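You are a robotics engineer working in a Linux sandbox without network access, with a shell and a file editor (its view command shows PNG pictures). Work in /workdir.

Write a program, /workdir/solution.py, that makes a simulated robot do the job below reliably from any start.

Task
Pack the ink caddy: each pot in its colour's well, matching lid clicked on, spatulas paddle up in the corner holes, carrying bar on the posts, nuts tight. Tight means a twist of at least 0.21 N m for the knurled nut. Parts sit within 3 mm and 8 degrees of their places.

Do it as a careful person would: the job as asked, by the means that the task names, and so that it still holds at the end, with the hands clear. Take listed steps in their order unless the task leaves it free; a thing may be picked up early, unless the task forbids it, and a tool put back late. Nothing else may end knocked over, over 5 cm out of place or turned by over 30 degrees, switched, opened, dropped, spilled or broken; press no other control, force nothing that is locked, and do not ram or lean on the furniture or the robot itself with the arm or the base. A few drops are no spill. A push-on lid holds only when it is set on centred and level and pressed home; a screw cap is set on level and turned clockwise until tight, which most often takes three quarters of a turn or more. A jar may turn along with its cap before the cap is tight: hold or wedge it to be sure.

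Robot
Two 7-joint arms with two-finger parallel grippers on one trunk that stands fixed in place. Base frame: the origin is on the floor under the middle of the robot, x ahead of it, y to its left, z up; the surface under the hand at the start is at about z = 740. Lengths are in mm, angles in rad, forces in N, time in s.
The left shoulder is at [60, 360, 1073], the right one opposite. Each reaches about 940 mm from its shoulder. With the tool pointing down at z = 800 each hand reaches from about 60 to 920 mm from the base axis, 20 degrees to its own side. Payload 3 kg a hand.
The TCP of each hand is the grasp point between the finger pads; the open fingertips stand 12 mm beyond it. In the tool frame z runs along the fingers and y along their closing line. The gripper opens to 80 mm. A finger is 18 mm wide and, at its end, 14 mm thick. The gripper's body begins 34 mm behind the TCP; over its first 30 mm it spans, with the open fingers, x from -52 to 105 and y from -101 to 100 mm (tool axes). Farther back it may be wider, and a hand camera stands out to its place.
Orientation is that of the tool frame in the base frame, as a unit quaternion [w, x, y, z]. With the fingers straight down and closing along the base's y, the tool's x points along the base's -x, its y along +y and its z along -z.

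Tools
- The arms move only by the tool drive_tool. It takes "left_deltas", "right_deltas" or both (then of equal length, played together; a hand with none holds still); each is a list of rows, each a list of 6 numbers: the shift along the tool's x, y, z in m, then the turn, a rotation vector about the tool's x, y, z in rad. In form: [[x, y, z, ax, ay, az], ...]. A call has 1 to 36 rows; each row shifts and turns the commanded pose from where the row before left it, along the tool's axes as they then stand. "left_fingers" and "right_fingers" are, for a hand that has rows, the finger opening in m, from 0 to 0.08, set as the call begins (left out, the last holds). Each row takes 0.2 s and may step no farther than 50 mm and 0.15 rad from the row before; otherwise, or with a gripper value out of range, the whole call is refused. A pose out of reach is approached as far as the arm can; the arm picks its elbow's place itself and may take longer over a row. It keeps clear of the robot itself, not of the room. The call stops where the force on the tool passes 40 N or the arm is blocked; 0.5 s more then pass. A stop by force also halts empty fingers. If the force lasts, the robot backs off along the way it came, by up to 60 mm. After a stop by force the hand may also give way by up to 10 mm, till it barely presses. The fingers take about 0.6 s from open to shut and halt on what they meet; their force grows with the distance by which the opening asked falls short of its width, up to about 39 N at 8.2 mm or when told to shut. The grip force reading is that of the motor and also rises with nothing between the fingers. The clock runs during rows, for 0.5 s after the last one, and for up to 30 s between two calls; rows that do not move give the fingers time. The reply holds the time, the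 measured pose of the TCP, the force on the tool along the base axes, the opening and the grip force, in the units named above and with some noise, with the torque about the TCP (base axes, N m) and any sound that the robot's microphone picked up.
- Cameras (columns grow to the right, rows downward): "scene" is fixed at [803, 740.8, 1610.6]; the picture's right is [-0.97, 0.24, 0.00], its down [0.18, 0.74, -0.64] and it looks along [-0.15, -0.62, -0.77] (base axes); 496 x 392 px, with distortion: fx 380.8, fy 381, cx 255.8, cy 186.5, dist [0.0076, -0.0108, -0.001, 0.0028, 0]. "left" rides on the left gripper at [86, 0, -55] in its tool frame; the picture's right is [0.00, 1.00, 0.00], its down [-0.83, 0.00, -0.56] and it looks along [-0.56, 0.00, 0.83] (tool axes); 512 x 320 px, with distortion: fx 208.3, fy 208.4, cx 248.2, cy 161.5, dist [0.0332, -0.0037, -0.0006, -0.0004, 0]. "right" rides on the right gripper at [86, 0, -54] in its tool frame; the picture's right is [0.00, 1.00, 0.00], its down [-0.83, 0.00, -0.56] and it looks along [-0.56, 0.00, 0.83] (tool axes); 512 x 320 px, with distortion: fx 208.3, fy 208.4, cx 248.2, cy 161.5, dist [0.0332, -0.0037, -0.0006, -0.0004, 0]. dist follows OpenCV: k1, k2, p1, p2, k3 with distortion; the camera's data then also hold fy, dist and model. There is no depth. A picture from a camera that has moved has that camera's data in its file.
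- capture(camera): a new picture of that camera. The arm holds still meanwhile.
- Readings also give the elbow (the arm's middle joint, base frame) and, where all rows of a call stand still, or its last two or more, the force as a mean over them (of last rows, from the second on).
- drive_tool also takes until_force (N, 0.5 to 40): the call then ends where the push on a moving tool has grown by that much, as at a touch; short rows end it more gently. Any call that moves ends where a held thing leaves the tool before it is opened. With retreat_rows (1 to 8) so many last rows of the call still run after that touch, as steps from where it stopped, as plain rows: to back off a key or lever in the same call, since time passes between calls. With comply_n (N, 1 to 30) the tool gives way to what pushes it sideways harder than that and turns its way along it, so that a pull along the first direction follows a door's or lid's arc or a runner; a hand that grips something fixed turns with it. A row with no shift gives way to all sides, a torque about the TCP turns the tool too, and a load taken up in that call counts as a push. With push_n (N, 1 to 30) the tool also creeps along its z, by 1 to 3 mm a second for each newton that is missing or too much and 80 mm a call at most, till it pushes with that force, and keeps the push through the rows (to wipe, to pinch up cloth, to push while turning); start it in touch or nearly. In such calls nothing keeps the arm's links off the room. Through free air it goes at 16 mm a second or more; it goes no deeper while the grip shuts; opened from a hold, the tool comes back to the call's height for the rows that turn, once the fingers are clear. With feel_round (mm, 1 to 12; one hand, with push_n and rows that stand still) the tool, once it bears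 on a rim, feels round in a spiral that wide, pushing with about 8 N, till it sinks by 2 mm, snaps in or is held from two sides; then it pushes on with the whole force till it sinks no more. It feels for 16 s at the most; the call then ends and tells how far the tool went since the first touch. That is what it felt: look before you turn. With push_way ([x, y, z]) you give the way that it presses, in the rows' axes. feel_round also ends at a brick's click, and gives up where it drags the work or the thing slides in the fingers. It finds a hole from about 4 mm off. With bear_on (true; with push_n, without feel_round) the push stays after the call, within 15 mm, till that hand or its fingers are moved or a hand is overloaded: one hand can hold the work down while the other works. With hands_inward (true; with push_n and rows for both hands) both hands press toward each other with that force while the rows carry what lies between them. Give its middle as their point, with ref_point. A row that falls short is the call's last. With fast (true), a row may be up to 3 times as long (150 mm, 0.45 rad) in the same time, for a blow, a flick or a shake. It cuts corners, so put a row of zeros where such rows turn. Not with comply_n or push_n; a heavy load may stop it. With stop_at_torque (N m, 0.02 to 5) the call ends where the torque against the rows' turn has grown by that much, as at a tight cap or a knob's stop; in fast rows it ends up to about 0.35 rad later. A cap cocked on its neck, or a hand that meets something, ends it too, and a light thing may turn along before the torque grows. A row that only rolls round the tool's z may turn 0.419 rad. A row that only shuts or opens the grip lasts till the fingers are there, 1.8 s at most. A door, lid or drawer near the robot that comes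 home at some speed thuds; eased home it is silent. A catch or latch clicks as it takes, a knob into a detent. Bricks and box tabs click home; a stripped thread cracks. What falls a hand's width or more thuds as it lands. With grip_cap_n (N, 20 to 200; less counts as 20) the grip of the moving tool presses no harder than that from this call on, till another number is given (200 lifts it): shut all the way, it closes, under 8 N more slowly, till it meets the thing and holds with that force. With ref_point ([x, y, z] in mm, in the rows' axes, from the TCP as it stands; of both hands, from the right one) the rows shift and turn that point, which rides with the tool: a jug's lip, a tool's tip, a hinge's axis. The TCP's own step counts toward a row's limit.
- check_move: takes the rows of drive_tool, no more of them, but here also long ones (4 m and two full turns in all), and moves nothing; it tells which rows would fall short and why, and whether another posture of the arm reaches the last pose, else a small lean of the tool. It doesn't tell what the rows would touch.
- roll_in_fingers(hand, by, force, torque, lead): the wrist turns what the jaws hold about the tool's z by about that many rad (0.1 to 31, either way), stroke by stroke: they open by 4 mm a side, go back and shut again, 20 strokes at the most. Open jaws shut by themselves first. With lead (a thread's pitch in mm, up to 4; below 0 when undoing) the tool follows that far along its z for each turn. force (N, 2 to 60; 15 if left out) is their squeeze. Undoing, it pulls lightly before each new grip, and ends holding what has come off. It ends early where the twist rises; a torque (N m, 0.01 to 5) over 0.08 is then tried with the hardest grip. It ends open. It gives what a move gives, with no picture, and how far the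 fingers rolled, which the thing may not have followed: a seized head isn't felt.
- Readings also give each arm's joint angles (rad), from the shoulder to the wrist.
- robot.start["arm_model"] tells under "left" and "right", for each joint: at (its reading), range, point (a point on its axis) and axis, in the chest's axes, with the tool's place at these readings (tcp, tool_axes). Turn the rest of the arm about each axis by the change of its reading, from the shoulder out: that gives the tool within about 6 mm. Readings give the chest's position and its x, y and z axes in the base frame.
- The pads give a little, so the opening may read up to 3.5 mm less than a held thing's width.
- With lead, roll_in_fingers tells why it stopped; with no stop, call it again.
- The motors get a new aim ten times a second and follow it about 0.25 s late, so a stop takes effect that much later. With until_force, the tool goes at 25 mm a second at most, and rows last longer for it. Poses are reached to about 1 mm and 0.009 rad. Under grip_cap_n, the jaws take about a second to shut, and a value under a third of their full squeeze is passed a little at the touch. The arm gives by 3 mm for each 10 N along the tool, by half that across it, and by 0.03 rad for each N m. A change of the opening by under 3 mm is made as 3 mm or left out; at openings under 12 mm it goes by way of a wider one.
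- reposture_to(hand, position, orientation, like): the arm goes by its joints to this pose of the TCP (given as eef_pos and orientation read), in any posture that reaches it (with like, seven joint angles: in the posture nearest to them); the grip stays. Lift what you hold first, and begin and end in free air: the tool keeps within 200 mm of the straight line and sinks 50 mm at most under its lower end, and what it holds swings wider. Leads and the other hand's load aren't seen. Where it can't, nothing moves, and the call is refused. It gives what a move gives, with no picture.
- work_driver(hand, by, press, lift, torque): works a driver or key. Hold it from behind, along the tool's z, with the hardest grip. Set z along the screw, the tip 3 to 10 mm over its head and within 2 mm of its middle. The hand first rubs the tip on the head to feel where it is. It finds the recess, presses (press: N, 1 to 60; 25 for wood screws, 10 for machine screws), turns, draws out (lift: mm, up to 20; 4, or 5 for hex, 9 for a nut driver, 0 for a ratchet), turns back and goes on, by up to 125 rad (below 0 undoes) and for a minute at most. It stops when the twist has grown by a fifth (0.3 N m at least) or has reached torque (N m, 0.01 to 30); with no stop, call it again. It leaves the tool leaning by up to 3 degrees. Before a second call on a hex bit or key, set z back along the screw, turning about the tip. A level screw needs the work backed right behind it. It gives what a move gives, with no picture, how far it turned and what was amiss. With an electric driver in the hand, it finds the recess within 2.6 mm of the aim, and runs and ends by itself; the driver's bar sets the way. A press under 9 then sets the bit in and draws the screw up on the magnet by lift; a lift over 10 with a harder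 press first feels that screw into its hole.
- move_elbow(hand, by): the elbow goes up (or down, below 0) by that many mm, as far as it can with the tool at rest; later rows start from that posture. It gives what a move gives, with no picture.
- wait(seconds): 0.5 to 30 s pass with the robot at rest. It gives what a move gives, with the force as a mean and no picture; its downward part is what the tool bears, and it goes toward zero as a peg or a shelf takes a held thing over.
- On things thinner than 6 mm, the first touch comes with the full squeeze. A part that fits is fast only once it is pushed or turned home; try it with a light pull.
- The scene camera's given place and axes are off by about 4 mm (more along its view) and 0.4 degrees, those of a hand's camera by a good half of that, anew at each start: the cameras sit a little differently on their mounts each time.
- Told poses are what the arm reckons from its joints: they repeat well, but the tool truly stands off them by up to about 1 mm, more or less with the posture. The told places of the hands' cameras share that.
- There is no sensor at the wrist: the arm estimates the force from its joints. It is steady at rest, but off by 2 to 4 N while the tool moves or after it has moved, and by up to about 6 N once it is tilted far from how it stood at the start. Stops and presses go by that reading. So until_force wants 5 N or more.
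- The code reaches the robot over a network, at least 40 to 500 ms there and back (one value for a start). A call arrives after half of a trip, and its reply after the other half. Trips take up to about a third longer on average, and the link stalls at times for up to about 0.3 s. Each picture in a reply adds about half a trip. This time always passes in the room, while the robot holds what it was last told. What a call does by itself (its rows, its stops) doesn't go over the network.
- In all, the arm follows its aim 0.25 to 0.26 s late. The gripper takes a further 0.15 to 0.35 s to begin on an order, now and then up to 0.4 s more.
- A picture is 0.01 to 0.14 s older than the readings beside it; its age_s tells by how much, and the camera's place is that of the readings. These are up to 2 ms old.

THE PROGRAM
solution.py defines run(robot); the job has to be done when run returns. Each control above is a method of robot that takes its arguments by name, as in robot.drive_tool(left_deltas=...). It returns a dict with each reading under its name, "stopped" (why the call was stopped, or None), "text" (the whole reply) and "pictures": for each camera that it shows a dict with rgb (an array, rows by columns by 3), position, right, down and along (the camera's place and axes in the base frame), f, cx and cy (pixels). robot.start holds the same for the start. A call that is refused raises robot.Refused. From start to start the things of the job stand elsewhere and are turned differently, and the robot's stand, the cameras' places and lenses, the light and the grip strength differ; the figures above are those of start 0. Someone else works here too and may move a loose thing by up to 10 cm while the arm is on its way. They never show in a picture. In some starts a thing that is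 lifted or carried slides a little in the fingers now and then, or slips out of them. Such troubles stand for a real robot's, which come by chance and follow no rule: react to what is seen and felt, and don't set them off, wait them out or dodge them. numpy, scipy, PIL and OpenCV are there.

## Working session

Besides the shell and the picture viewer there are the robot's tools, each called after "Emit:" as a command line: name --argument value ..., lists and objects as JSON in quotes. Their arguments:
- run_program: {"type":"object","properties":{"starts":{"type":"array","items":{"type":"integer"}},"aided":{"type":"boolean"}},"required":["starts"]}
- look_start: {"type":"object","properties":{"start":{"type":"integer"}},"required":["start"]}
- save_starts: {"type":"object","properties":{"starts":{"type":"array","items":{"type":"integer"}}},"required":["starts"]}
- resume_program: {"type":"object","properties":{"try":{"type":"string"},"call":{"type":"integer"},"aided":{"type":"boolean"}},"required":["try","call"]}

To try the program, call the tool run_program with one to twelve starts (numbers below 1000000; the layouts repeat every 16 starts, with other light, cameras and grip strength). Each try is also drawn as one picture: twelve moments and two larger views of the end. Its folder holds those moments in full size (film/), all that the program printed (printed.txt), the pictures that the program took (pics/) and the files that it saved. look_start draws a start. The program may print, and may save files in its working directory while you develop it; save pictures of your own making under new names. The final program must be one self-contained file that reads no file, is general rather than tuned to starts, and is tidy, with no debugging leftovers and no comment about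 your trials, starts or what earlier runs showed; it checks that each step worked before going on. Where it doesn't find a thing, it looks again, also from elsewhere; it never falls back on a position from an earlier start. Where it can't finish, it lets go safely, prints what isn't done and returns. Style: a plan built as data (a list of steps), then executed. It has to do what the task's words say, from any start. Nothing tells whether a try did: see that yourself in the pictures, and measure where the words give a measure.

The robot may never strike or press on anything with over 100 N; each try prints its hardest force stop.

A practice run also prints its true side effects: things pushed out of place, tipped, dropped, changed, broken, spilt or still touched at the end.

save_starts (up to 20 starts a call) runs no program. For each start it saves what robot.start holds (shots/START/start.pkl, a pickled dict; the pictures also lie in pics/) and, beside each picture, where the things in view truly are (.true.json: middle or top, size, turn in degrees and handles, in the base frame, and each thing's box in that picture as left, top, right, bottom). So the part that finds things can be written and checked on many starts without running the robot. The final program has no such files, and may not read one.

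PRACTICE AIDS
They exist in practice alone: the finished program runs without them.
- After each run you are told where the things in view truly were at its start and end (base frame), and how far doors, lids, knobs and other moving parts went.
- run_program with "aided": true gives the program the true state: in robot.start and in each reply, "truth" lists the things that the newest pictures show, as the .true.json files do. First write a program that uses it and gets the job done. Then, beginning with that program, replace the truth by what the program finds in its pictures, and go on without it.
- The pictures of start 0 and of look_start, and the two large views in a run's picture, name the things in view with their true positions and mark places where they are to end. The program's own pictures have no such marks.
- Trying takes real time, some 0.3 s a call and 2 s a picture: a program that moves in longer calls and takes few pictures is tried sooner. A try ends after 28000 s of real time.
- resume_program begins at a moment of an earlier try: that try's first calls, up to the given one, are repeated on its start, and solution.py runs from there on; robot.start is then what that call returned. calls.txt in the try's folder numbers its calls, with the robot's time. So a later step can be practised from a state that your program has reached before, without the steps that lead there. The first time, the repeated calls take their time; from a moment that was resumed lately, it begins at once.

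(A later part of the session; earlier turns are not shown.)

```bash
cd /workdir && ls -la . src dev runs | head -120 && wc -l src/*.py dev/*.py && cat dev/build.sh dev/hook.py
```

```text
.:
total 104
drwxr-xr-x  9 agent agent  4096 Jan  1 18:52 .
drwxr-xr-x 22 root  root   4096 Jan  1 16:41 ..
drwxr-xr-x  2 agent agent  4096 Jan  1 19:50 dev
drwxr-xr-x  2 agent agent  4096 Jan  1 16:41 pics
drwxr-xr-x 12 agent agent  4096 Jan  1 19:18 runs
drwxr-xr-x 18 agent agent  4096 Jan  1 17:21 shots
-rw-r--r--  1 agent agent 69081 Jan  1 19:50 solution.py
drwxr-xr-x  2 agent agent  4096 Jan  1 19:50 src
drwxr-xr-x  3 agent agent  4096 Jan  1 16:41 start0
drwxr-xr-x  2 agent agent  4096 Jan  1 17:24 view

dev:
total 17420
drwxr-xr-x 2 agent agent     4096 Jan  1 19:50 .
drwxr-xr-x 9 agent agent     4096 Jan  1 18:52 ..
-rw-r--r-- 1 agent agent     4314 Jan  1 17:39 ba.py
-rw-r--r-- 1 agent agent     2461 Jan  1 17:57 base0.py
-rwxr-xr-x 1 agent agent      257 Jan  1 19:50 build.sh
-rw-r--r-- 1 agent agent     1496 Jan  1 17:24 cam.py
-rw-r--r-- 1 agent agent      244 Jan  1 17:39 he.pkl
-rw-r--r-- 1 agent agent     4565 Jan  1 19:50 hook.py
-rw-r--r-- 1 agent agent     2807 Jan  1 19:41 lab.py
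-rw-r--r-- 1 agent agent      567 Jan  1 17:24 mont.py
-rw-r--r-- 1 agent agent     9453 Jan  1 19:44 mounts.pkl
-rw-r--r-- 1 agent agent     1551 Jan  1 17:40 sect.py
-rw-r--r-- 1 agent agent      741 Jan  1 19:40 shots.py
-rw-r--r-- 1 agent agent      566 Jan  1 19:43 t_cad.py
-rw-r--r-- 1 agent agent     1906 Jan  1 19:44 t_cad2.py
-rw-r--r-- 1 agent agent      780 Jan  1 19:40 t_cal.py
-rw-r--r-- 1 agent agent      890 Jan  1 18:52 t_coarse.py
-rw-r--r-- 1 agent agent      451 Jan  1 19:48 t_dbg.py
-rw-r--r-- 1 agent agent     1406 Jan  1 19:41 t_det.py
-rw-r--r-- 1 agent agent     2308 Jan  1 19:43 t_det2.py
-rw-r--r-- 1 agent agent      865 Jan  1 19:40 t_dims.py
-rw-r--r-- 1 agent agent     2914 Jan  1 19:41 t_dims2.py
-rw-r--r-- 1 agent agent      490 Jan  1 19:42 t_och.py
-rw-r--r-- 1 agent agent     1771 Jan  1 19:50 t_plan.py
-rw-r--r-- 1 agent agent     1009 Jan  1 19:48 t_stock.py
-rw-r--r-- 1 agent agent      611 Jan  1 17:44 tags.py
-rw-r--r-- 1 agent agent 17708834 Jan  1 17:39 views.pkl
-rw-r--r-- 1 agent agent      848 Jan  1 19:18 x_survey.py

runs:
total 48
drwxr-xr-x 12 agent agent 4096 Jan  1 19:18 .
drwxr-xr-x  9 agent agent 4096 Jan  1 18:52 ..
drwxr-xr-x  3 agent agent 4096 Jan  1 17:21 002_start1
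drwxr-xr-x  4 agent agent 4096 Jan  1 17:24 003_start0
drwxr-xr-x  4 agent agent 4096 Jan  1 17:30 004_start6
drwxr-xr-x  4 agent agent 4096 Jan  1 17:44 005_start6
drwxr-xr-x  4 agent agent 4096 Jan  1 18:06 006_start6
drwxr-xr-x  4 agent agent 4096 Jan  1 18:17 007_start6
drwxr-xr-x  4 agent agent 4096 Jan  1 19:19 008_start10
drwxr-xr-x  4 agent agent 4096 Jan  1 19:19 008_start14
drwxr-xr-x  4 agent agent 4096 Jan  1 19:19 008_start6
drwxr-xr-x  4 agent agent 4096 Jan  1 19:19 008_start9

src:
total 80
drwxr-xr-x 2 agent agent  4096 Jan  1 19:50 .
drwxr-xr-x 9 agent agent  4096 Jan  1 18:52 ..
-rw-r--r-- 1 agent agent 18850 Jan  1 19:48 a_core.py
-rw-r--r-- 1 agent agent  6968 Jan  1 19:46 b_arm.py
-rw-r--r-- 1 agent agent 12656 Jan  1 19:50 c_sight.py
-rw-r--r-- 1 agent agent 26030 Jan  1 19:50 d_job.py
  417 src/a_core.py
  147 src/b_arm.py
  262 src/c_sight.py
  520 src/d_job.py
   71 dev/ba.py
   37 dev/base0.py
   24 dev/cam.py
   81 dev/hook.py
   49 dev/lab.py
    9 dev/mont.py
   27 dev/sect.py
   12 dev/shots.py
   12 dev/t_cad.py
   26 dev/t_cad2.py
   14 dev/t_cal.py
   16 dev/t_coarse.py
    8 dev/t_dbg.py
   19 dev/t_det.py
   31 dev/t_det2.py
   15 dev/t_dims.py
   51 dev/t_dims2.py
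    8 dev/t_och.py
   22 dev/t_plan.py
   11 dev/t_stock.py
    7 dev/tags.py
   19 dev/x_survey.py
 1915 total
#!/bin/bash
# build.sh [skip tuple | final]
cd /workdir
cat src/[a-z]_*.py > solution.py
if [ "$1" != final ]; then echo "SKIP = ${1:-()}" >> solution.py; cat dev/hook.py >> solution.py; fi
python3 -c "exec(open('solution.py').read())" && wc -l solution.py


# ======== development hooks
import pickle as _pickle, time as _time, traceback as _tb
np.set_printoptions(precision=1, suppress=True, linewidth=220)
_trace = []
def _say(*a):
    _trace.append(' '.join(str(x) for x in a))
def _P(f):
    if f is None: return 'None'
    return f"[{f[0,3]:.1f} {f[1,3]:.1f} {f[2,3]:.1f} y{yaw_of(f)/DEG:.1f} t{tilt_of(f)/DEG:.1f}]"
class _Tap:
    def __init__(s, robot):
        s.robot = robot; s.start = robot.start; s.Refused = robot.Refused; s.log = [('start', {}, robot.start)]; s.t = robot.start['t']; s.t0 = _time.time()
    def __getattr__(s, name):
        def call(**kw):
            r = getattr(s.robot, name)(**kw); s.log.append((name, kw, r))
            if name != 'capture' and name != 'check_move':
                s.t = r['t']; h = kw.get('hand') or ('left' if 'left_deltas' in kw else 'right')
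                extra = [l for l in r['text'].split('\n') if not l.startswith(('left_', 'right_', 't:', 'chest', 'truth', 'left joints', 'right joints'))]
                opts = ' '.join(f"{k.split('_')[-1]}={v:.3g}" for k, v in kw.items() if 'deltas' not in k and k != 'hand')
                w, x, y, z = r[h + '_orientation']; T = pose(r[h + '_eef_pos'], Rotation.from_quat([x, y, z, w]).as_rotvec()) @ FINGERS_DOWN
                _say(f"    #{len(s.log)-1} t{r['t']:.0f} {h[0]} n{len(kw.get(h+'_deltas', []))} {_P(T)} F{r[h+'_contact_force']} o{r[h+'_opening']} {opts} {' '.join(extra).replace('; the commanded pose now lies on the row' + chr(39) + 's line, as far along as the tool got', '')[:260]}")
            else:
                _say(f"    #{len(s.log)-1} {name} {kw.get('camera', '')}")
            return r
        return call
def _wrap(cls, name, before=None, after=None):
    f = getattr(cls, name)
    def g(self, *a, **k):
        if before: _say(before(self, *a, **k))
        r = f(self, *a, **k)
        if after: _say(after(self, r, *a, **k))
        return r
    setattr(cls, name, g)
_fit = fit; _fits = []
def fit(*a, **k):
    r = _fit(*a, **k); _fits.append(r); del _fits[:-5]; return r
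def _init(self, *a):
    Exception.__init__(self, *a); _say('!! TROUBLE', *a)
Trouble.__init__ = _init
for _n in ('lay_aside', 'seat', 'click_on', 'screw_on'):
    _wrap(Packer, _n, before=lambda s, t, p, n=_n: f"== {n} {t} {_P(t.pose)}")
_wrap(Packer, 'hunt', before=lambda s: f"  hunt {[str(t) for t in s.bench.missing()]}", after=lambda s, r: f"  hunted {[str(t) for t in s.bench.missing()]}")
_wrap(Packer, 'recover', before=lambda s: "  recover")
_wrap(Packer, 'survey', after=lambda s, r: f"caddy {_P(s.bench.caddy.pose)} board {_P(s.bench.board.pose)} " + ' '.join(f"{t} {_P(t.pose)}" for t in s.bench.things))
_wrap(Packer, 'pick', before=lambda s, t, g: f"  pick {t} {g.arm.side} cost {g.cost:.1f} {_P(g.tool @ FINGERS_DOWN)}")
_wrap(Packer, 'stopover', after=lambda s, r, t: f"  stopover {_P(r.frame)}")
_wrap(Packer, 'insert', after=lambda s, r, p: f"  inserted d{(s.arm.tool @ s.grip)[:3,3] - r[:3,3]}")
_wrap(Packer, 'confirm', after=lambda s, r, t, g, p: f"  confirmed d{t.pose[:3,3] - g[:3,3]} t{tilt_of(t.pose)/DEG:.1f}")
_mg = Packer.measure_grip
def _measure_grip(s, v):
    g = s.grip
    try: _mg(s, v)
    finally:
        d = s.grip @ inverse(g); _say(f"  grip {s.held} d{d[:3,3]} r{turn_of(d)/DEG} s", *[f"{f.support:.2f}" for f in _fits[-3:]], _fits[-1].count)
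Packer.measure_grip = _measure_grip
_wrap(Bench, 'measure_caddy', after=lambda s, r, v: f"  caddy {r} {_P(_fits[-1].pose)} s{_fits[-1].support:.2f} n{_fits[-1].count}")
_ms = Bench.measure
def _measure(s, t, guesses, views, span=5.0):
    r = _ms(s, t, guesses, views, span)
    if t.pose is not None: _say(f"  measure {t} {_P(r.pose)} d{r.pose[:3,3] - guesses[0][:3,3]} s{r.support:.2f} n{r.count}")
    elif r.support > 0.7 * t.kind.sure: _say(f"  spot {t.kind.name} {_P(r.pose)} s{r.support:.2f} n{r.count}")
    return r
Bench.measure = _measure
_wrap(Thing, 'lose', before=lambda t: f"!! LOST {t} {_P(t.pose)}")
if SKIP:
    _plan = Packer.plan
    Packer.plan = lambda s: [x for x in _plan(s) if x.stage not in SKIP]
_run = run
def run(robot):
    global _tap
    _tap = _Tap(robot)
    try:
        _run(_tap)
    except Exception:
        _say(_tb.format_exc()); print(_tb.format_exc()[-500:])
    finally:
        print('real', round(_time.time() - _tap.t0), 'cpu', round(_time.process_time()), 'troubles', sum(l.startswith('!!') for l in _trace))
        if not getattr(robot, 'replay', False):
            _pickle.dump(_tap.log, open('log.pkl', 'wb')); open('trace.txt', 'w').write('\n'.join(_trace) + '\n')
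```

```bash
cd /workdir && cat src/a_core.py
```

```text
"""Pack the ink caddy: pots, lids, spatulas, carrying bar and nuts.

Lengths are in mm and angles in rad. A pose is a 4 x 4 matrix in the base frame. Every thing
has an edge model that is fitted to the hand cameras' pictures, before it is gripped, while it
is held over its place and after it is let go.
"""
from collections import namedtuple

import cv2
import numpy as np
from scipy.ndimage import maximum_filter
from scipy.optimize import least_squares, linear_sum_assignment
from scipy.spatial.transform import Rotation

DEG = np.pi / 180
UP = np.array([0.0, 0.0, 1.0])
inverse = np.linalg.inv
norm = np.linalg.norm


class Trouble(Exception):
    """A step did not work out."""


# ---------------------------------------------------------------- poses

def pose(at=(0, 0, 0), turn=(0, 0, 0)):
    result = np.eye(4)
    result[:3, :3] = Rotation.from_rotvec(turn).as_matrix()
    result[:3, 3] = at
    return result


def upright(x, y, z, yaw=0.0):
    return pose((x, y, z), (0, 0, yaw))


def raised(frame, height):
    return pose((0, 0, height)) @ frame


def apply(frame, points):
    return np.asarray(points) @ frame[:3, :3].T + frame[:3, 3]


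def turn_of(frame):
    return Rotation.from_matrix(frame[:3, :3]).as_rotvec()


def yaw_of(frame):
    return np.arctan2(frame[1, 0] - frame[0, 1], frame[0, 0] + frame[1, 1])


def tilt_of(frame):
    return np.arccos(np.clip(frame[2, 2], -1, 1))


def apart(one, other):
    return norm(one[:2, 3] - other[:2, 3])


def wrap(angle, period=2 * np.pi):
    return (angle + period / 2) % period - period / 2


def unit(vectors):
    return vectors / (norm(vectors, axis=-1, keepdims=True) + 1e-9)


# ---------------------------------------------------------------- shapes

Solid = namedtuple("Solid", "centre half round")


class Shape:
    """Upright boxes and cylinders with the edges that a camera sees on them."""

    def __init__(self):
        self.solids = []
        self.edges = np.zeros((0, 4, 3))  # point, tangent and the normals of its two faces

    def add_edges(self, *parts):
        self.edges = np.vstack([self.edges, np.stack(np.broadcast_arrays(*parts), axis=1)])
        return self

    def ring(self, radius, z, at=(0, 0), face=1, wall=False):
        angles = np.linspace(0, 2 * np.pi, int(16 + radius), endpoint=False)
        out = np.column_stack([np.cos(angles), np.sin(angles), 0 * angles])
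        return self.add_edges(radius * out + (*at, z), np.cross(UP, out), face * UP, wall * out)

    def cylinder(self, radius, low, high, at=(0, 0), rims=(-1, 1)):
        half = np.array([radius, radius, (high - low) / 2])
        self.solids.append(Solid(np.array([*at, (low + high) / 2]), half, True))
        for face in rims:
            self.ring(radius, high if face > 0 else low, at, face, wall=True)
        return self

    def prism(self, profile, half_x, spacing=8):
        """A convex profile, anticlockwise in y and z, drawn out along x."""
        across = np.array([1.0, 0, 0])
        corners = np.insert(np.array(profile, float), 0, 0, axis=1)
        sides = np.roll(corners, -1, axis=0) - corners
        normals = unit(np.cross(sides, across))

        def line(start, way, *faces):
            count = max(2, int(norm(way) / spacing))
            self.add_edges(start + (np.arange(count)[:, None] + 0.5) / count * way, unit(way), *faces)

        for corner, side, normal, before in zip(corners, sides, normals, np.roll(normals, 1, axis=0)):
            line(corner - half_x * across, 2 * half_x * across, normal, before)
            for face in (across, -across):
                line(corner + half_x * face, side, normal, face)
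        return self

    def block(self, half_x, half_y, low, high, at=(0, 0)):
        half = np.array([half_x, half_y, (high - low) / 2])
        self.solids.append(Solid(np.array([*at, (low + high) / 2]), half, False))
        return self

    def box(self, half_x, half_y, height):
        profile = [(-half_y, 0), (half_y, 0), (half_y, height), (-half_y, height)]
        return self.block(half_x, half_y, 0, height).prism(profile, half_x)

    def outline(self, eye):
        """Points and tangents of the edges seen from the eye, all in the shape's frame."""
        sight = unit(eye - self.edges[:, 0])
        facing = np.einsum("ijk,ik->ij", self.edges[:, 2:], sight).max(axis=1) > 0.05
        points, tangents = [self.edges[facing, 0]], [self.edges[facing, 1]]
        for centre, half, is_round in self.solids:
            way = (eye - centre)[:2]
            if is_round and norm(way) > 1.5 * half[0]:
                heights = np.linspace(-0.8, 0.8, 2 + int(half[2] / 2.5))[:, None] * half[2] * UP
                for side in (-1, 1):
                    angle = np.arctan2(way[1], way[0]) + side * np.arccos(half[0] / norm(way))
                    points.append(centre + heights + half * (np.cos(angle), np.sin(angle), 0))
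                    tangents.append(np.tile(UP, (len(heights), 1)))
        points, tangents = np.vstack(points), np.vstack(tangents)
        seen = ~self.hides(points, eye, -0.5)
        return points[seen], tangents[seen]

    def hides(self, points, eye, grown):
        """Whether the lines from the points to the eye pass through the shape."""
        hidden = np.zeros(len(points), bool)
        way = eye - points + 1e-7
        for centre, half, is_round in self.solids:
            start, size = points - centre, half + grown
            ends = np.sort([(-size - start) / way, (size - start) / way], axis=0)
            first, last = ends[0].max(axis=1).clip(0), ends[1].min(axis=1).clip(None, 1)
            hit = first < last
            if is_round:
                nearest = -(start * way)[:, :2].sum(axis=1) / (way[:, :2] ** 2).sum(axis=1)
                nearest = np.clip(nearest, first, last)[:, None]
                hit &= norm((start + nearest * way)[:, :2], axis=1) < size[0]
            hidden |= hit
        return hidden

    def distance(self, points):
        """Distance of points from the shape, below zero inside it."""
        result = np.full(points.shape[:-1], np.inf)
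        for centre, half, is_round in self.solids:
            out = np.abs(points - centre) - half
            if is_round:
                out[..., 0] = norm((points - centre)[..., :2], axis=-1) - half[0]
                out = out[..., ::2]
            result = np.minimum(result, norm(out.clip(0), axis=-1) + out.max(axis=-1).clip(None, 0))
        return result

    def top(self):
        """The edges that face upward."""
        return self.edges[self.edges[:, 2:, 2].max(axis=1) > 0.5]


TABLE_Z = 740.0
BOARD_HALF, BOARD_HEIGHT = (165.0, 450.0), 12.0
BOARD_Z = TABLE_Z + BOARD_HEIGHT
DECK, FLOOR, SHOULDER, STUD_TIP = 24.0, 6.0, 92.0, 114.0  # heights in the caddy
WELLS = [(x, y) for x in (-36.0, 44.0) for y in (-74.0, 0.0, 74.0)]
HOLES = [(x, y) for x in (-62.0, 62.0) for y in (-136.0, 136.0)]
POSTS = [(0.0, 136.0), (0.0, -136.0)]


def caddy_shape():
    shape = Shape().box(88, 155, DECK)
    for well in WELLS:
        shape.ring(31.5, DECK, well).ring(25, DECK, well)
    for hole in HOLES:
        shape.ring(6.5, DECK, hole)
    for post in POSTS:
        shape.cylinder(8, DECK, SHOULDER, post, rims=(1,))
        shape.cylinder(4, SHOULDER, STUD_TIP, post, rims=())
    return shape


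def spatula_shape():
    profile = [(4.5, 70), (9, 82), (9, 112), (6, 116), (-6, 116), (-9, 112), (-9, 82), (-4.5, 70)]
    return Shape().cylinder(5.5, 0, 70).block(2, 9, 82, 112).prism(profile, 2, spacing=3)


CADDY = caddy_shape()
BOARD = Shape().box(*BOARD_HALF, BOARD_HEIGHT)
POT = (Shape().cylinder(24, 1, 49.4, rims=(-1,)).ring(23.5, 50, wall=True).ring(22, 50)
       .ring(24.2, 20.3, face=0, wall=True).ring(24.2, 35.3, face=0, wall=True))
LID = Shape().cylinder(27, 0.4, 12.6)
NUT = Shape().cylinder(14.8, 5, 16).cylinder(9, 0, 5, rims=(-1,)).ring(4.1, 16).ring(4.1, 0, face=-1)
REST = Shape().box(15, 6, 8)
STAND = Shape().cylinder(12.5, 0, 18)
SPATULA = spatula_shape()
STOOD_SPATULA = spatula_shape().cylinder(12.5, 0, 18)
BAR = Shape().box(12, 152, 11).ring(5, 11, POSTS[0]).ring(5, 11, POSTS[1])


# ---------------------------------------------------------------- pictures

def edge_field(colours):
    """The directions of a picture's edges, as vectors of the doubled angle."""
    tone = cv2.GaussianBlur(np.log(colours + 30), (0, 0), 0.7)
    down, right = np.gradient(tone, axis=(0, 1))
    doubled = np.dstack([(right ** 2 - down ** 2).sum(axis=2), (-2 * down * right).sum(axis=2)])
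    return doubled / ((down ** 2 + right ** 2).sum(axis=2, keepdims=True) + 0.002)


class View:
    """A picture with its camera; mount corrects the camera's told pose."""

    def __init__(self, picture, mount=np.eye(4)):
        self.told = pose(picture["position"])
        axes = np.column_stack([picture["right"], picture["down"], picture["along"]])
        self.told[:3, :3] = Rotation.from_matrix(axes).as_matrix()
        self.focal = np.array([picture["f"], picture.get("fy", picture["f"])])
        self.centre = np.array([picture["cx"], picture["cy"]])
        self.dist = picture.get("dist", [0] * 5)
        self.rgb = np.asarray(picture["rgb"], np.float32)
        self.free = np.zeros(self.rgb.shape[:2], np.float32)
        self.free[4:-4, 4:-4] = 1
        self.field = edge_field(self.rgb)
        self.set_mount(mount)

    def set_mount(self, mount):
        self.camera = self.told @ mount
        self.eye = self.camera[:3, 3]

    def pixels(self, points):
        local = (points - self.eye) @ self.camera[:3, :3]
        depth = np.maximum(local[..., 2], 1e-3)
        x, y = (local[..., 0] / depth).clip(-5, 5), (local[..., 1] / depth).clip(-5, 5)
        k1, k2, p1, p2, k3 = self.dist
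        r2 = np.minimum(x * x + y * y, 3)
        gain = 1 + r2 * (k1 + r2 * (k2 + r2 * k3))
        bent = [x * gain + 2 * p1 * x * y + p2 * (r2 + 2 * x * x),
                y * gain + 2 * p2 * x * y + p1 * (r2 + 2 * y * y)]
        return np.stack(bent, axis=-1) * self.focal + self.centre

    def cover(self, points, margin):
        """Marks the part of the picture that these points enclose as hidden."""
        hull = cv2.convexHull(np.round(self.pixels(points)).astype(np.int32))
        cv2.fillConvexPoly(self.free, hull, 0)
        cv2.polylines(self.free, [hull], True, 0, 2 * margin)

    @staticmethod
    def sample(image, pixels, method=cv2.INTER_LINEAR):
        grid = pixels.reshape(len(pixels), -1, 2).astype(np.float32)
        return cv2.remap(image, grid, None, method).reshape(pixels.shape[:-1] + image.shape[2:])

    def shows(self, points, others=()):
        """Which of the points are in the picture and not hidden by the other things."""
        if not len(points):
            return np.zeros(0, bool)
        seen = self.sample(self.free, self.pixels(points)) > 0.99
        for other in others:
            back = inverse(other.pose)
            seen &= ~other.shape.hides(apply(back, points), apply(back, self.eye), other.halo)
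        return seen

    def outline(self, shape, frame, others=()):
        points, tangents = shape.outline(apply(inverse(frame), self.eye))
        points, tangents = apply(frame, points), tangents @ frame[:3, :3].T
        seen = self.shows(points, others)
        return points[seen], tangents[seen]

    def find_edges(self, points, tangents, reach):
        """For model points: the picture's normal, how far along it an edge lies, how clear it is."""
        pixels = self.pixels(points)
        along = unit(self.pixels(points + 0.3 * tangents) - pixels)
        normal = along[:, ::-1] * (1, -1)
        steps = np.arange(-reach - 1, reach + 1.01, 0.5)
        grid = (pixels[:, None, None] + steps[:, None, None] * normal[:, None, None]
                + np.array([-1.2, 0, 1.2])[:, None] * along[:, None, None])
        patch = self.sample(self.rgb, grid, cv2.INTER_CUBIC)
        profile = patch.mean(axis=2)
        slope = norm(profile[:, 2:] - profile[:, :-2], axis=2)
        askew = norm(patch[:, 2:-2, 2] - patch[:, 2:-2, 0], axis=2) / 2.4
        before, here, after, steps = slope[:, :-2], slope[:, 1:-1], slope[:, 2:], steps[2:-2]
        contrast = (here - 1.5 * askew).clip(0) / (profile[:, 2:-2].mean(axis=2) + 40)
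        clear = contrast / (contrast + 0.04) * ((here >= before) & (here > after))
        best = np.arange(len(points)), (clear * np.exp(-0.5 * (steps / reach) ** 2)).argmax(axis=1)
        bend = np.minimum(before[best] - 2 * here[best] + after[best], -1e-6)
        offset = steps[best[1]] + 0.25 * np.clip((before[best] - after[best]) / bend, -1, 1)
        return normal, offset, clear[best]


Fit = namedtuple("Fit", "pose support count")


def fit(shape, guess, views, leeway, others=(), axes=None, reaches=(4, 3, 2, 1.5, 1.5)):
    """Moves a shape from a guess until its edges lie on the pictures' edges.

    leeway says how far it may be expected to shift along and turn about the axes.
    """
    axes = pose(guess[:3, 3]) if axes is None else axes
    leeway, change = np.array(leeway, float), np.zeros(6)
    frame, agreement = guess, np.zeros(0)
    for reach in reaches:
        rows, offsets, weights = [], [], []
        for view in views:
            points, tangents = view.outline(shape, frame, others)
            if len(points) < 6:
                continue
            normal, offset, clear = view.find_edges(points, tangents, reach)
            moved = view.pixels(points[:, None] + 0.1 * axes[:3, :3].T) - view.pixels(points)[:, None]
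            slope = np.einsum("ijk,ik->ij", moved, normal) / 0.1
            rows.append(np.hstack([slope, np.cross(apply(inverse(axes), points), slope)]) * leeway)
            offsets.append(offset)
            weights.append(clear)
        if not rows:
            return Fit(guess, 0.0, 0)
        rows, offsets, weights = np.vstack(rows), np.hstack(offsets), np.hstack(weights)
        step = np.zeros(6)
        for width in (0.7, 0.5, 0.35, 0.3):
            trust = weights / (1 + ((offsets - rows @ step) / (width * reach)) ** 2) ** 2
            step = np.linalg.solve(rows.T * trust @ rows + np.eye(6), rows.T * trust @ offsets - change)
        change += step
        frame = axes @ pose(*np.split(change * leeway, 2)) @ inverse(axes) @ guess
        agreement = weights * np.exp(-0.5 * ((offsets - rows @ step) / 0.7) ** 2)
    return Fit(frame, agreement.sum() / (len(agreement) + 4), len(agreement))


def lattice(*spans):
    """All shifts along x, y and z, each given as (how far, in what steps)."""
    ticks = [np.arange(-far, far + 0.01, step) for far, step in spans]
    return np.stack(np.meshgrid(*ticks), axis=-1).reshape(-1, 3)


def search(shape, guesses, shifts, views, others=(), count=2):
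    """The shifted guesses that agree best with the pictures' edges."""
    ranked = []
    for guess in guesses:
        total, seen = np.zeros(len(shifts)), 4
        for view in views:
            points, tangents = view.outline(shape, guess, others)
            if len(points):
                right, down = unit(view.pixels(points + 0.3 * tangents) - view.pixels(points)).T
                doubled = np.column_stack([down ** 2 - right ** 2, 2 * down * right])
                field = view.sample(view.field, view.pixels(points + shifts[:, None]))
                total, seen = total + (field * doubled).sum(axis=(1, 2)), seen + len(points)
        ranked.append((total.max() / seen, pose(shifts[total.argmax()]) @ guess))
    return [frame for _, frame in sorted(ranked, key=lambda entry: -entry[0])[:count]]


class Chart:
    """Pictures laid onto level planes, to search an area for outlines."""

    def __init__(self, views, middle, half, cell=1.5):
        self.views, self.cell = views, cell
        ticks = [np.arange(m - h, m + h, cell) for m, h in zip(middle, half)]
        self.grid = np.stack(np.meshgrid(*ticks, indexing="ij"), axis=-1)
        self.fields = {}

    def layers(self, z):
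        """For each picture its colours on the plane and how much they count."""
        points = np.dstack([self.grid, np.full(self.grid.shape[:2], z)])
        for view in self.views:
            pixels = view.pixels(points)
            free = cv2.erode(view.sample(view.free, pixels), np.ones((3, 3))) > 0.99
            sharp = (view.eye[2] - z) / norm(points - view.eye, axis=2) ** 3 * view.focal.prod()
            yield view.sample(view.rgb, pixels), (free * sharp.clip(0, 1)).astype(np.float32)

    def field(self, z):
        if z not in self.fields:
            total, weight = 0, 0.02
            for colours, counts in self.layers(z):
                total = total + counts[..., None] * edge_field(colours)
                weight = weight + counts[..., None]
            self.fields[z] = (total / weight).astype(np.float32)
        return self.fields[z]

    def peaks(self, score, count, spacing):
        tops = np.argwhere(score == maximum_filter(score, 2 * int(spacing / self.cell) + 1))
        return [tuple(top) for top in tops[np.argsort(-score[tuple(tops.T)])[:count]]]

    def ochre_spots(self, z, radius, count):
        """Places at this height that look more ochre than their surroundings."""
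        total, weight = 0, 0.02
        for colours, counts in self.layers(z):
            tone = np.log(colours + 10)
            total = total + counts * (tone[..., :2].mean(axis=2) - tone[..., 2]).clip(0.2, 1.0)
            weight = weight + counts
        fine, wide = (cv2.GaussianBlur(total / weight, (0, 0), size * radius / self.cell)
                      for size in (0.4, 1.2))
        return [self.grid[top] for top in self.peaks(fine - wide, count, 15) if (fine - wide)[top] > 0.05]

    def match(self, edges, z, count=1, yaws=(0.0,), spacing=12):
        """The poses, with their feet at z, at which these edges fit best, and how well."""
        half = int(norm(edges[:, 0, :2], axis=1).max() / self.cell) + 2
        scores = np.zeros((len(yaws),) + self.grid.shape[:2], np.float32)
        for score, yaw in zip(scores, yaws):
            for height in np.unique(edges[:, 0, 2]):
                level = edges[edges[:, 0, 2] == height]
                cells = np.round(apply(upright(0, 0, 0, yaw), level[:, 0])[:, :2] / self.cell)
                angle = 2 * (np.arctan2(level[:, 1, 1], level[:, 1, 0]) + yaw)
                for channel, wave in enumerate((np.cos, np.sin)):
                    kernel = np.zeros((2 * half + 1, 2 * half + 1), np.float32)
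                    np.add.at(kernel, tuple(cells.astype(int).T + half), wave(angle) / len(edges))
                    score += cv2.filter2D(self.field(z + height)[..., channel], -1, kernel,
                                          borderType=cv2.BORDER_CONSTANT)
        best, which = scores.max(axis=0), scores.argmax(axis=0)
        return [(upright(*self.grid[top], z, yaws[which[top]]), best[top])
                for top in self.peaks(best, count, spacing)]
```

```bash
cd /workdir && cat src/b_arm.py
```

```text
# ---------------------------------------------------------------- arms

FINGERS_DOWN = np.diag([-1.0, 1.0, -1.0, 1.0])
WRIST_REACH = 712.0
TRAVEL_Z = BOARD_Z + 160


def tool_pose(at, yaw, lean=0.0, roll=0.0):
    """The tool pointing down; a lean above zero tips its camera's side up."""
    return upright(*at, yaw) @ pose(turn=(roll, lean, 0)) @ FINGERS_DOWN


def heading(tool):
    return yaw_of(tool @ FINGERS_DOWN)


def slab(x_from, x_to, y_from, y_to, z):
    ticks = [np.linspace(a, b, 2 + int(abs(b - a) / 7)) for a, b in ((x_from, x_to), (y_from, y_to))]
    return np.stack(np.meshgrid(*ticks, z), axis=-1).reshape(-1, 3)


def finger_points(opening):
    """Points on the finger at the tool's +y."""
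    levels = ((12, 9, 14), (-9, 9, 15), (-20, 10, 21), (-30, 11, 27))
    return np.vstack([slab(-x, x, opening / 2, opening / 2 + y, z) for z, x, y in levels])


HAND_BODY = np.vstack([slab(-12, 12, -90, 90, -34), slab(-17, 17, -101, 101, -50),
                       slab(-52, -20, -27, 27, -46), slab(72, 108, -24, 24, -50),
                       slab(20, 108, -24, 24, -70), slab(-24, 24, -101, 101, -80),
                       slab(-55, 55, -55, 55, -100)])


def hand_points(opening):
    finger = finger_points(opening)
    return np.vstack([finger, finger * (1, -1, 1), HAND_BODY])


class Arm:
    """One arm with its gripper and camera."""

    def __init__(self, robot, side):
        self.robot, self.side = robot, side
        self.outward = 1 if side == "left" else -1
        start = robot.start
        self.shoulder = np.add(start["chest position"], start["arm_model"][side]["point"][0])
        self.mount, self.clicked = np.eye(4), False
        self.read(start)
        self.lens = inverse(self.tool) @ View(start["pictures"][side]).told
        self.resting = tool_pose((400, 560 * self.outward, 1050), 30 * DEG * self.outward)

    def read(self, reply):
        w, x, y, z = reply[f"{self.side}_orientation"]
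        self.tool = pose(reply[f"{self.side}_eef_pos"], Rotation.from_quat([x, y, z, w]).as_rotvec())
        self.opening = reply[f"{self.side}_opening"]
        self.clicked |= "snap" in reply["text"] or "click" in reply["text"]
        return reply

    def look(self):
        view = View(self.robot.capture(camera=self.side)["pictures"][self.side], self.mount)
        self.tool = view.told @ inverse(self.lens)
        for way in (1, -1):
            finger = finger_points(self.opening) * (1, way, 1)
            view.cover(apply(self.tool, finger), 3)
            view.cover(apply(self.tool, np.vstack([finger[-8:], finger[-8:] + (10, 0, -15)])), 6)
        return view

    def bearing(self, at):
        return np.arctan2(at[1] - self.shoulder[1], at[0] - self.shoulder[0])

    def twist(self, tool):
        """The wrist's roll from the middle of its range."""
        return wrap(heading(tool) - self.bearing(tool[:3, 3]) + 45 * DEG * self.outward)

    def spare_reach(self, tool):
        """By how much the arm could reach farther, below zero where it can't take this pose."""
        axis = tool[:3, 2]
        flange = tool[:3, 3] - 207 * axis - self.shoulder
        wrist = flange - 88 * unit(flange - (flange @ axis) * axis)
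        return min(WRIST_REACH - norm(wrist), 3 * (150 - abs(self.twist(tool)) / DEG))

    def between(self, start, end, fractions):
        """Poses on the straight way, with the wrist rolling the way round that it can."""
        turn = (self.twist(end) + self.bearing(end[:3, 3])
                - self.twist(start) - self.bearing(start[:3, 3]))
        change = wrap(heading(end) - heading(start))
        change += 2 * np.pi * np.round((turn - change) / (2 * np.pi))
        leans = [turn_of(upright(0, 0, 0, -heading(tool)) @ tool @ FINGERS_DOWN) for tool in (start, end)]
        return [upright(*(start[:3, 3] * (1 - f) + end[:3, 3] * f), heading(start) + change * f)
                @ pose(turn=leans[0] * (1 - f) + leans[1] * f) @ FINGERS_DOWN for f in fractions]

    def drive(self, *goals, step=48.0, opening=None, **options):
        """Moves straight through the goals, halting at each; returns the last reply."""
        path = [self.tool]
        for goal in goals:
            halfway = self.between(path[-1], goal, [0.5])[0]
            turn = 2 * norm(turn_of(inverse(path[-1]) @ halfway))
            count = int(max(norm(goal[:3, 3] - path[-1][:3, 3]) / step, turn / 0.135)) + 1
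            strides = np.cumsum([0.5] + [1] * (count - 1) + [0.5] if count > 1 else [1])
            path += self.between(path[-1], goal, strides / count) + [goal]
        moves = [inverse(a) @ b for a, b in zip(path, path[1:-1])]
        rows = [np.round([*m[:3, 3] / 1000, *turn_of(m)], 7).tolist() for m in moves] or [[0.0] * 6]
        if opening is not None:
            options[f"{self.side}_fingers"] = float(min(opening, 80)) / 1000
        for first in range(0, len(rows), 36):
            options[f"{self.side}_deltas"] = rows[first:first + 36]
            reply = self.read(self.robot.drive_tool(**options))
            if reply["stopped"]:
                break
        return reply

    def move(self, *goals, within=2.5, **options):
        """Moves through the goals and makes sure that the tool ends at the last one."""
        for _ in range(3):
            reply = self.drive(*goals, **options)
            if reply["stopped"]:
                raise Trouble(f"the {self.side} arm was stopped: {reply['stopped']}")
            error = inverse(self.tool) @ goals[-1]
            if norm(error[:3, 3]) < within and norm(turn_of(error)) < 0.012 * within:
                return
            goals, options = goals[-1:], {}
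        if norm(error[:3, 3]) > within + 2 or norm(turn_of(error)) > 0.05:
            raise Trouble(f"the {self.side} arm does not reach its pose")

    def travel(self, goal, height=TRAVEL_Z, **options):
        """Goes up to the height, across and down to the goal."""
        corners = [raised(end, height - end[2, 3]) for end in (self.tool, goal) if end[2, 3] < height - 1]
        self.move(*corners, goal, **options)

    def lower(self, depth, force=7.0, step=4.5):
        """Goes straight down; returns whether it touched something on the way."""
        return bool(self.drive(raised(self.tool, -depth), step=step, until_force=force)["stopped"])

    def park(self):
        if apart(self.tool, self.resting) > 20:
            self.travel(self.resting, within=10)

    def viewpoint(self, target, twist, distance):
        """A pose within reach from which the camera has the target in the middle of its view."""
        target = np.array(target, float)
        outward = (target - self.shoulder) * (1, 1, 0)
        way = unit(distance * UP - unit(outward) * max(0, norm(outward) - 720))
        yaw = self.bearing(target) + twist - 45 * DEG * self.outward
        tilt = unit(np.cross(UP, way)) * np.arccos(min(way[2], 1))
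        return pose(target + way * distance / way[2], tilt) @ tool_pose((0, 0, 0), yaw, 6 * DEG)
```

```bash
cd /workdir && cat src/c_sight.py
```

```text
# ---------------------------------------------------------------- the things and where they are

# hold: the point to grip, with x leading away from the camera; widths: across that point, for
# jaws along the thing's y and along its x; sure: the support from which a fit counts.
Kind = namedtuple("Kind", "name shape hold widths round sure")
POTS = Kind("pot", POT, (0, 0, 41), (48, 48), True, 0.36)
LIDS = Kind("lid", LID, (0, 0, 14.5), (54, 54), True, 0.42)
SPATULAS = Kind("spatula", SPATULA, (0, 0, 96), (18, 4), False, 0.28)
BARS = Kind("carrying bar", BAR, (-62, 0, 12), (None, 24), False, 0.45)
NUTS = Kind("nut", NUT, (0, 0, 15.3), (29, 29), True, 0.38)
COLOURS = {"red": (155, 45, 42), "yellow": (170, 135, 22), "blue": (50, 72, 130),
           "green": (42, 100, 54), "black": (38, 36, 35), "pink": (165, 85, 115)}
PAINT = {POTS: [Shape().ring(14, 49), Shape().ring(24, 28, face=0, wall=True)],
         LIDS: [Shape().ring(16, 13)]}
WELL_PAINT = [Shape().ring(28.2, DECK)]


class Thing:
    """Something on the table. Its pose is None as long as it has to be looked for."""

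    halo = 1.0

    def __init__(self, shape, frame=None, kind=None, colour=None):
        self.shape, self.pose, self.kind, self.colour = shape, frame, kind, colour
        self.packed, self.last_seen = False, None

    def __str__(self):
        return " ".join(filter(None, (self.colour, self.kind.name)))

    def lose(self):
        self.last_seen, self.pose, self.packed = self.pose[:3, 3], None, False

    def distance(self, points):
        return self.shape.distance(apply(inverse(self.pose), points))


def middle_of(shape, frame):
    points = apply(frame, shape.edges[:, 0])
    return (points.max(axis=0) + points.min(axis=0)) / 2


def lowest(shape, frame):
    return apply(frame, shape.edges[:, 0])[:, 2].min()


def settled(shape, frame, at, floor):
    """The shape, turned as in the frame, with its middle over a place and its foot on a floor."""
    return pose((*(at - middle_of(shape, frame)[:2]), floor - lowest(shape, frame))) @ frame


def untwisted(frame):
    """A round thing's pose without a turn about its own axis, and upright if it nearly is."""
    if tilt_of(frame) < 0.08:
        return pose(frame[:3, 3])
    return upright(*frame[:3, 3], np.arctan2(frame[1, 2], frame[0, 2])) @ pose(turn=(0, tilt_of(frame), 0))


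def nearest_views(views, at, count=4):
    ends = np.array([at, at + 20 * UP])
    return sorted((view for view in views if view.shows(ends).all()),
                  key=lambda view: norm(view.eye - at))[:count]


def tint(rgb):
    """The hue as a vector that is short for grey, and that gloss changes little."""
    chroma = rgb - np.mean(rgb)
    return chroma / (norm(chroma) + 0.1 * np.mean(rgb) + 4)


def colour_misfit(names, views, frame, paint):
    """How unlike each named colour the painted rings of a thing look."""
    misfits = []
    for ring in paint:
        points = apply(frame, ring.edges[:, 0])
        normals = ring.edges[:, 2:].sum(axis=1) @ frame[:3, :3].T
        samples = []
        for view in nearest_views(views, points.mean(axis=0), 5):
            seen = view.shows(points) & ((normals * unit(view.eye - points)).sum(axis=1) > 0.3)
            if seen.sum() > 2:
                samples.append(np.median(view.sample(view.rgb, view.pixels(points[seen])), axis=0))
        if samples:
            shade = tint(np.median(samples, axis=0))
            misfits.append([norm(shade - tint(np.array(COLOURS[name]))) for name in names])
    return np.mean(misfits, axis=0) if misfits else np.ones(len(names))


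def find_caddy(view, middle, half, yaws):
    guess = Chart([view], middle, half, 3).match(CADDY.top(), BOARD_Z, yaws=yaws)[0][0]
    return fit(CADDY, guess, [view], (6, 6, 4, 0.01, 0.01, 0.04), reaches=(6, 4, 3, 2, 1.5, 1.5))


def calibrate(views, caddy):
    """How a hand's camera sits on its mount, and the caddy's pose, from views of the caddy."""
    sights = []
    for view in views:
        found = find_caddy(view, caddy[:2, 3], (200, 200), [yaw_of(caddy)])
        if found.support > 0.4 and apart(found.pose, caddy) < 20:
            points = view.outline(CADDY, found.pose)[0]
            sights.append((view, apply(inverse(found.pose), points), view.pixels(points)))
    if len(sights) < 3:
        raise Trouble("the caddy is not seen from enough sides")

    def poses(x):
        return pose(3 * x[:3], 0.005 * x[3:6]), caddy @ upright(*(x[6:] * (30, 30, 0.3, 0.05)))

    def misses(x):
        mount, frame = poses(x)
        parts = [x]
        for view, points, pixels in sights:
            view.set_mount(mount)
            miss = view.pixels(apply(frame, points)) - pixels
            parts.append(8 * miss.ravel() / np.sqrt(len(points)))
        return np.hstack(parts)

    solution = least_squares(misses, np.zeros(10))
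    if solution.cost > 40:
        raise Trouble("the views of the caddy disagree")
    return poses(solution.x)


class Bench:
    """What is known of the table: the board, the caddy, the fixtures and the loose things."""

    def __init__(self):
        self.board, self.caddy, self.fixtures = Thing(BOARD), Thing(CADDY), []
        self.things = [Thing(kind.shape, None, kind, colour) for kind in (POTS, LIDS) for colour in COLOURS]
        self.things += [Thing(kind.shape, None, kind) for kind in [BARS] + 2 * [NUTS] + 4 * [SPATULAS]]

    def all_of(self, kind):
        return [thing for thing in self.things if thing.kind is kind]

    def missing(self):
        return [thing for thing in self.things if thing.pose is None]

    def around(self, at, radius, but=None):
        """The caddy, fixtures and things that come within about the radius of a place."""
        return [thing for thing in [self.caddy] + self.fixtures + self.things
                if thing is not but and thing.pose is not None
                and thing.distance(np.array([[at[0], at[1], thing.pose[2, 3]]]))[0] < radius]

    def floor_gap(self, points):
        return np.minimum(self.board.distance(points), points[..., 2] - TABLE_Z)

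    def floors(self, at):
        """The heights on which something at this place can stand."""
        outside = (np.abs(apply(inverse(self.board.pose), (*at[:2], 0))[:2]) - BOARD_HALF).max()
        return [z for z, possible in ((BOARD_Z, outside < 8), (TABLE_Z, outside > -8)) if possible]

    def clearance(self, points, but=None):
        """For each set of points, the room to the nearest thing; the floor may come closer."""
        flat = points.reshape(-1, 3)
        middle, span = (flat.max(axis=0) + flat.min(axis=0)) / 2, norm(np.ptp(flat, axis=0)[:2]) / 2
        room = self.floor_gap(points).min(axis=-1) + 7
        for thing in self.around(middle, span + 20, but):
            room = np.minimum(room, thing.distance(points).min(axis=-1))
        return room

    def move_caddy(self, frame):
        for thing in self.things:
            if thing.packed:
                thing.pose = frame @ inverse(self.caddy.pose) @ thing.pose
        self.caddy.pose = frame

    def measure_caddy(self, view):
        """Updates the caddy from one picture; returns whether it is seen near where it was."""
        others = self.around(self.caddy.pose[:3, 3], 260, self.caddy)
        for shifts in (lattice((0, 1), (0, 1), (0, 1)), lattice((15, 2.5), (15, 2.5), (0, 1))):
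            guess = upright(*self.caddy.pose[:2, 3], BOARD_Z, yaw_of(self.caddy.pose))
            guess = search(CADDY, [guess], shifts, [view], others)[0]
            found = fit(CADDY, guess, [view], (2, 2, 0.5, 0.001, 0.001, 0.01), others)
            if found.support > 0.4 and found.count > 40:
                self.move_caddy(found.pose)
                return True
        return False

    def measure(self, thing, guesses, views, span=5.0):
        """The best fit of a thing that rests near one of the guesses."""
        kind, at = thing.kind, middle_of(thing.shape, guesses[0])
        views = nearest_views(views, at)
        others = self.around(at, 90, thing)
        fits = []
        for guess in search(kind.shape, guesses, lattice((span, 1.25), (span, 1.25), (0, 1)), views, others,
                            count=1 + len(guesses) // 12):
            sway = 0.04 if kind in (SPATULAS, BARS) else 0.15 if tilt_of(guess) > 0.1 else 0.01
            leeway = (2, 2, 0.4, sway, sway, {SPATULAS: 0.3, BARS: 0.03}.get(kind, sway))
            foot = guess[:3, 3] if tilt_of(guess) < 0.1 else middle_of(kind.shape, guess)
            fits.append(fit(kind.shape, guess, views, leeway, others, pose(foot)))
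        best = max(fits, key=lambda found: found.support)
        return best._replace(pose=untwisted(best.pose)) if kind.round else best

    def candidates(self, kind, chart):
        """Groups of poses, each for one place that may hold a thing of this kind."""
        if kind in (POTS, LIDS, BARS):
            yaws = np.arange(0, 180, 2) * DEG if kind is BARS else [0.0]
            for z in (BOARD_Z, TABLE_Z) + (BOARD_Z + 8,) * (kind is BARS):
                for frame, score in chart.match(kind.shape.top(), z, 14, yaws):
                    if score > 0.45 and (kind is BARS or z in self.floors(frame[:2, 3])):
                        yield [frame]
            return
        for at in chart.ochre_spots(BOARD_Z + 8, 14, 30):
            if kind is SPATULAS:
                yield [upright(*at, BOARD_Z, yaw * DEG) for yaw in range(0, 180, 30)]
            else:
                turns = [upright(0, 0, 0, yaw * DEG) @ pose(turn=(0, tilt * DEG, 0))
                         for tilt in (0, 25, 45, 90, 180) for yaw in range(0, 360 if tilt % 180 else 1, 30)]
                yield [settled(NUT, turn, at, z) for z in self.floors(at) for turn in turns]

    def is_vacant(self, shape, frame):
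        at = middle_of(shape, frame)
        return all(thing in self.fixtures or thing.distance(at[None])[0] > 6
                   and thing.distance(np.array([[*at[:2], thing.pose[2, 3] + 6]]))[0] > 6
                   for thing in self.around(at, 30))

    def spot(self, kind, chart):
        """Gives the missing things of a kind the poses that the chart shows for them."""
        missing = [thing for thing in self.all_of(kind) if thing.pose is None]
        fits = [self.measure(missing[0], group, chart.views, 7.5)
                for group in self.candidates(kind, chart) if self.is_vacant(kind.shape, group[0])]
        frames = []
        for found in sorted(fits, key=lambda found: -found.support):
            if found.support > kind.sure and all(apart(found.pose, frame) > 22 for frame in frames):
                frames.append(found.pose)
        frames = frames[:len(missing)]
        costs = np.zeros((len(frames), len(missing)))
        if kind in PAINT:
            for row, frame in zip(costs, frames):
                row += colour_misfit([thing.colour for thing in missing], chart.views, frame, PAINT[kind])
        for row, column in zip(*linear_sum_assignment(costs)):
            if costs[row, column] < 0.6:
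                missing[column].pose = frames[row]
                self.note_fixtures(missing[column])

    def note_fixtures(self, thing):
        """Adds the stand that a spatula is found in, or the rests under the bar."""
        frame = upright(*thing.pose[:2, 3], BOARD_Z, yaw_of(thing.pose))
        if thing.kind is SPATULAS and tilt_of(thing.pose) < 0.2:
            self.fixtures.append(Thing(STAND, frame))
        if thing.kind is BARS and abs(thing.pose[2, 3] - BOARD_Z - 8) < 3:
            self.fixtures += [Thing(REST, frame @ pose((0, y, 0))) for y in (-96, 96)]

    def check(self, views, at, radius, but=None):
        """Measures the loose things that these pictures show near a place, or marks them lost."""
        for thing in self.around(at, radius, but):
            if thing.kind and not thing.packed:
                middle = middle_of(thing.shape, thing.pose)
                others = self.around(middle, 90, thing)
                clear = [view for view in views if norm(view.eye - middle) < 380
                         and view.shows(apply(thing.pose, thing.shape.top()[:, 0]), others).mean() > 0.7]
                if clear:
                    found = self.measure(thing, [thing.pose], clear)
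                    if found.support > 0.8 * thing.kind.sure:
                        thing.pose = found.pose
                    elif found.count:
                        thing.lose()

    def take_stock(self, views, middle, half):
        chart = Chart(views, middle[:2], half)
        for kind in (POTS, LIDS, BARS, SPATULAS, NUTS):
            if any(thing.kind is kind for thing in self.missing()):
                self.spot(kind, chart)
```

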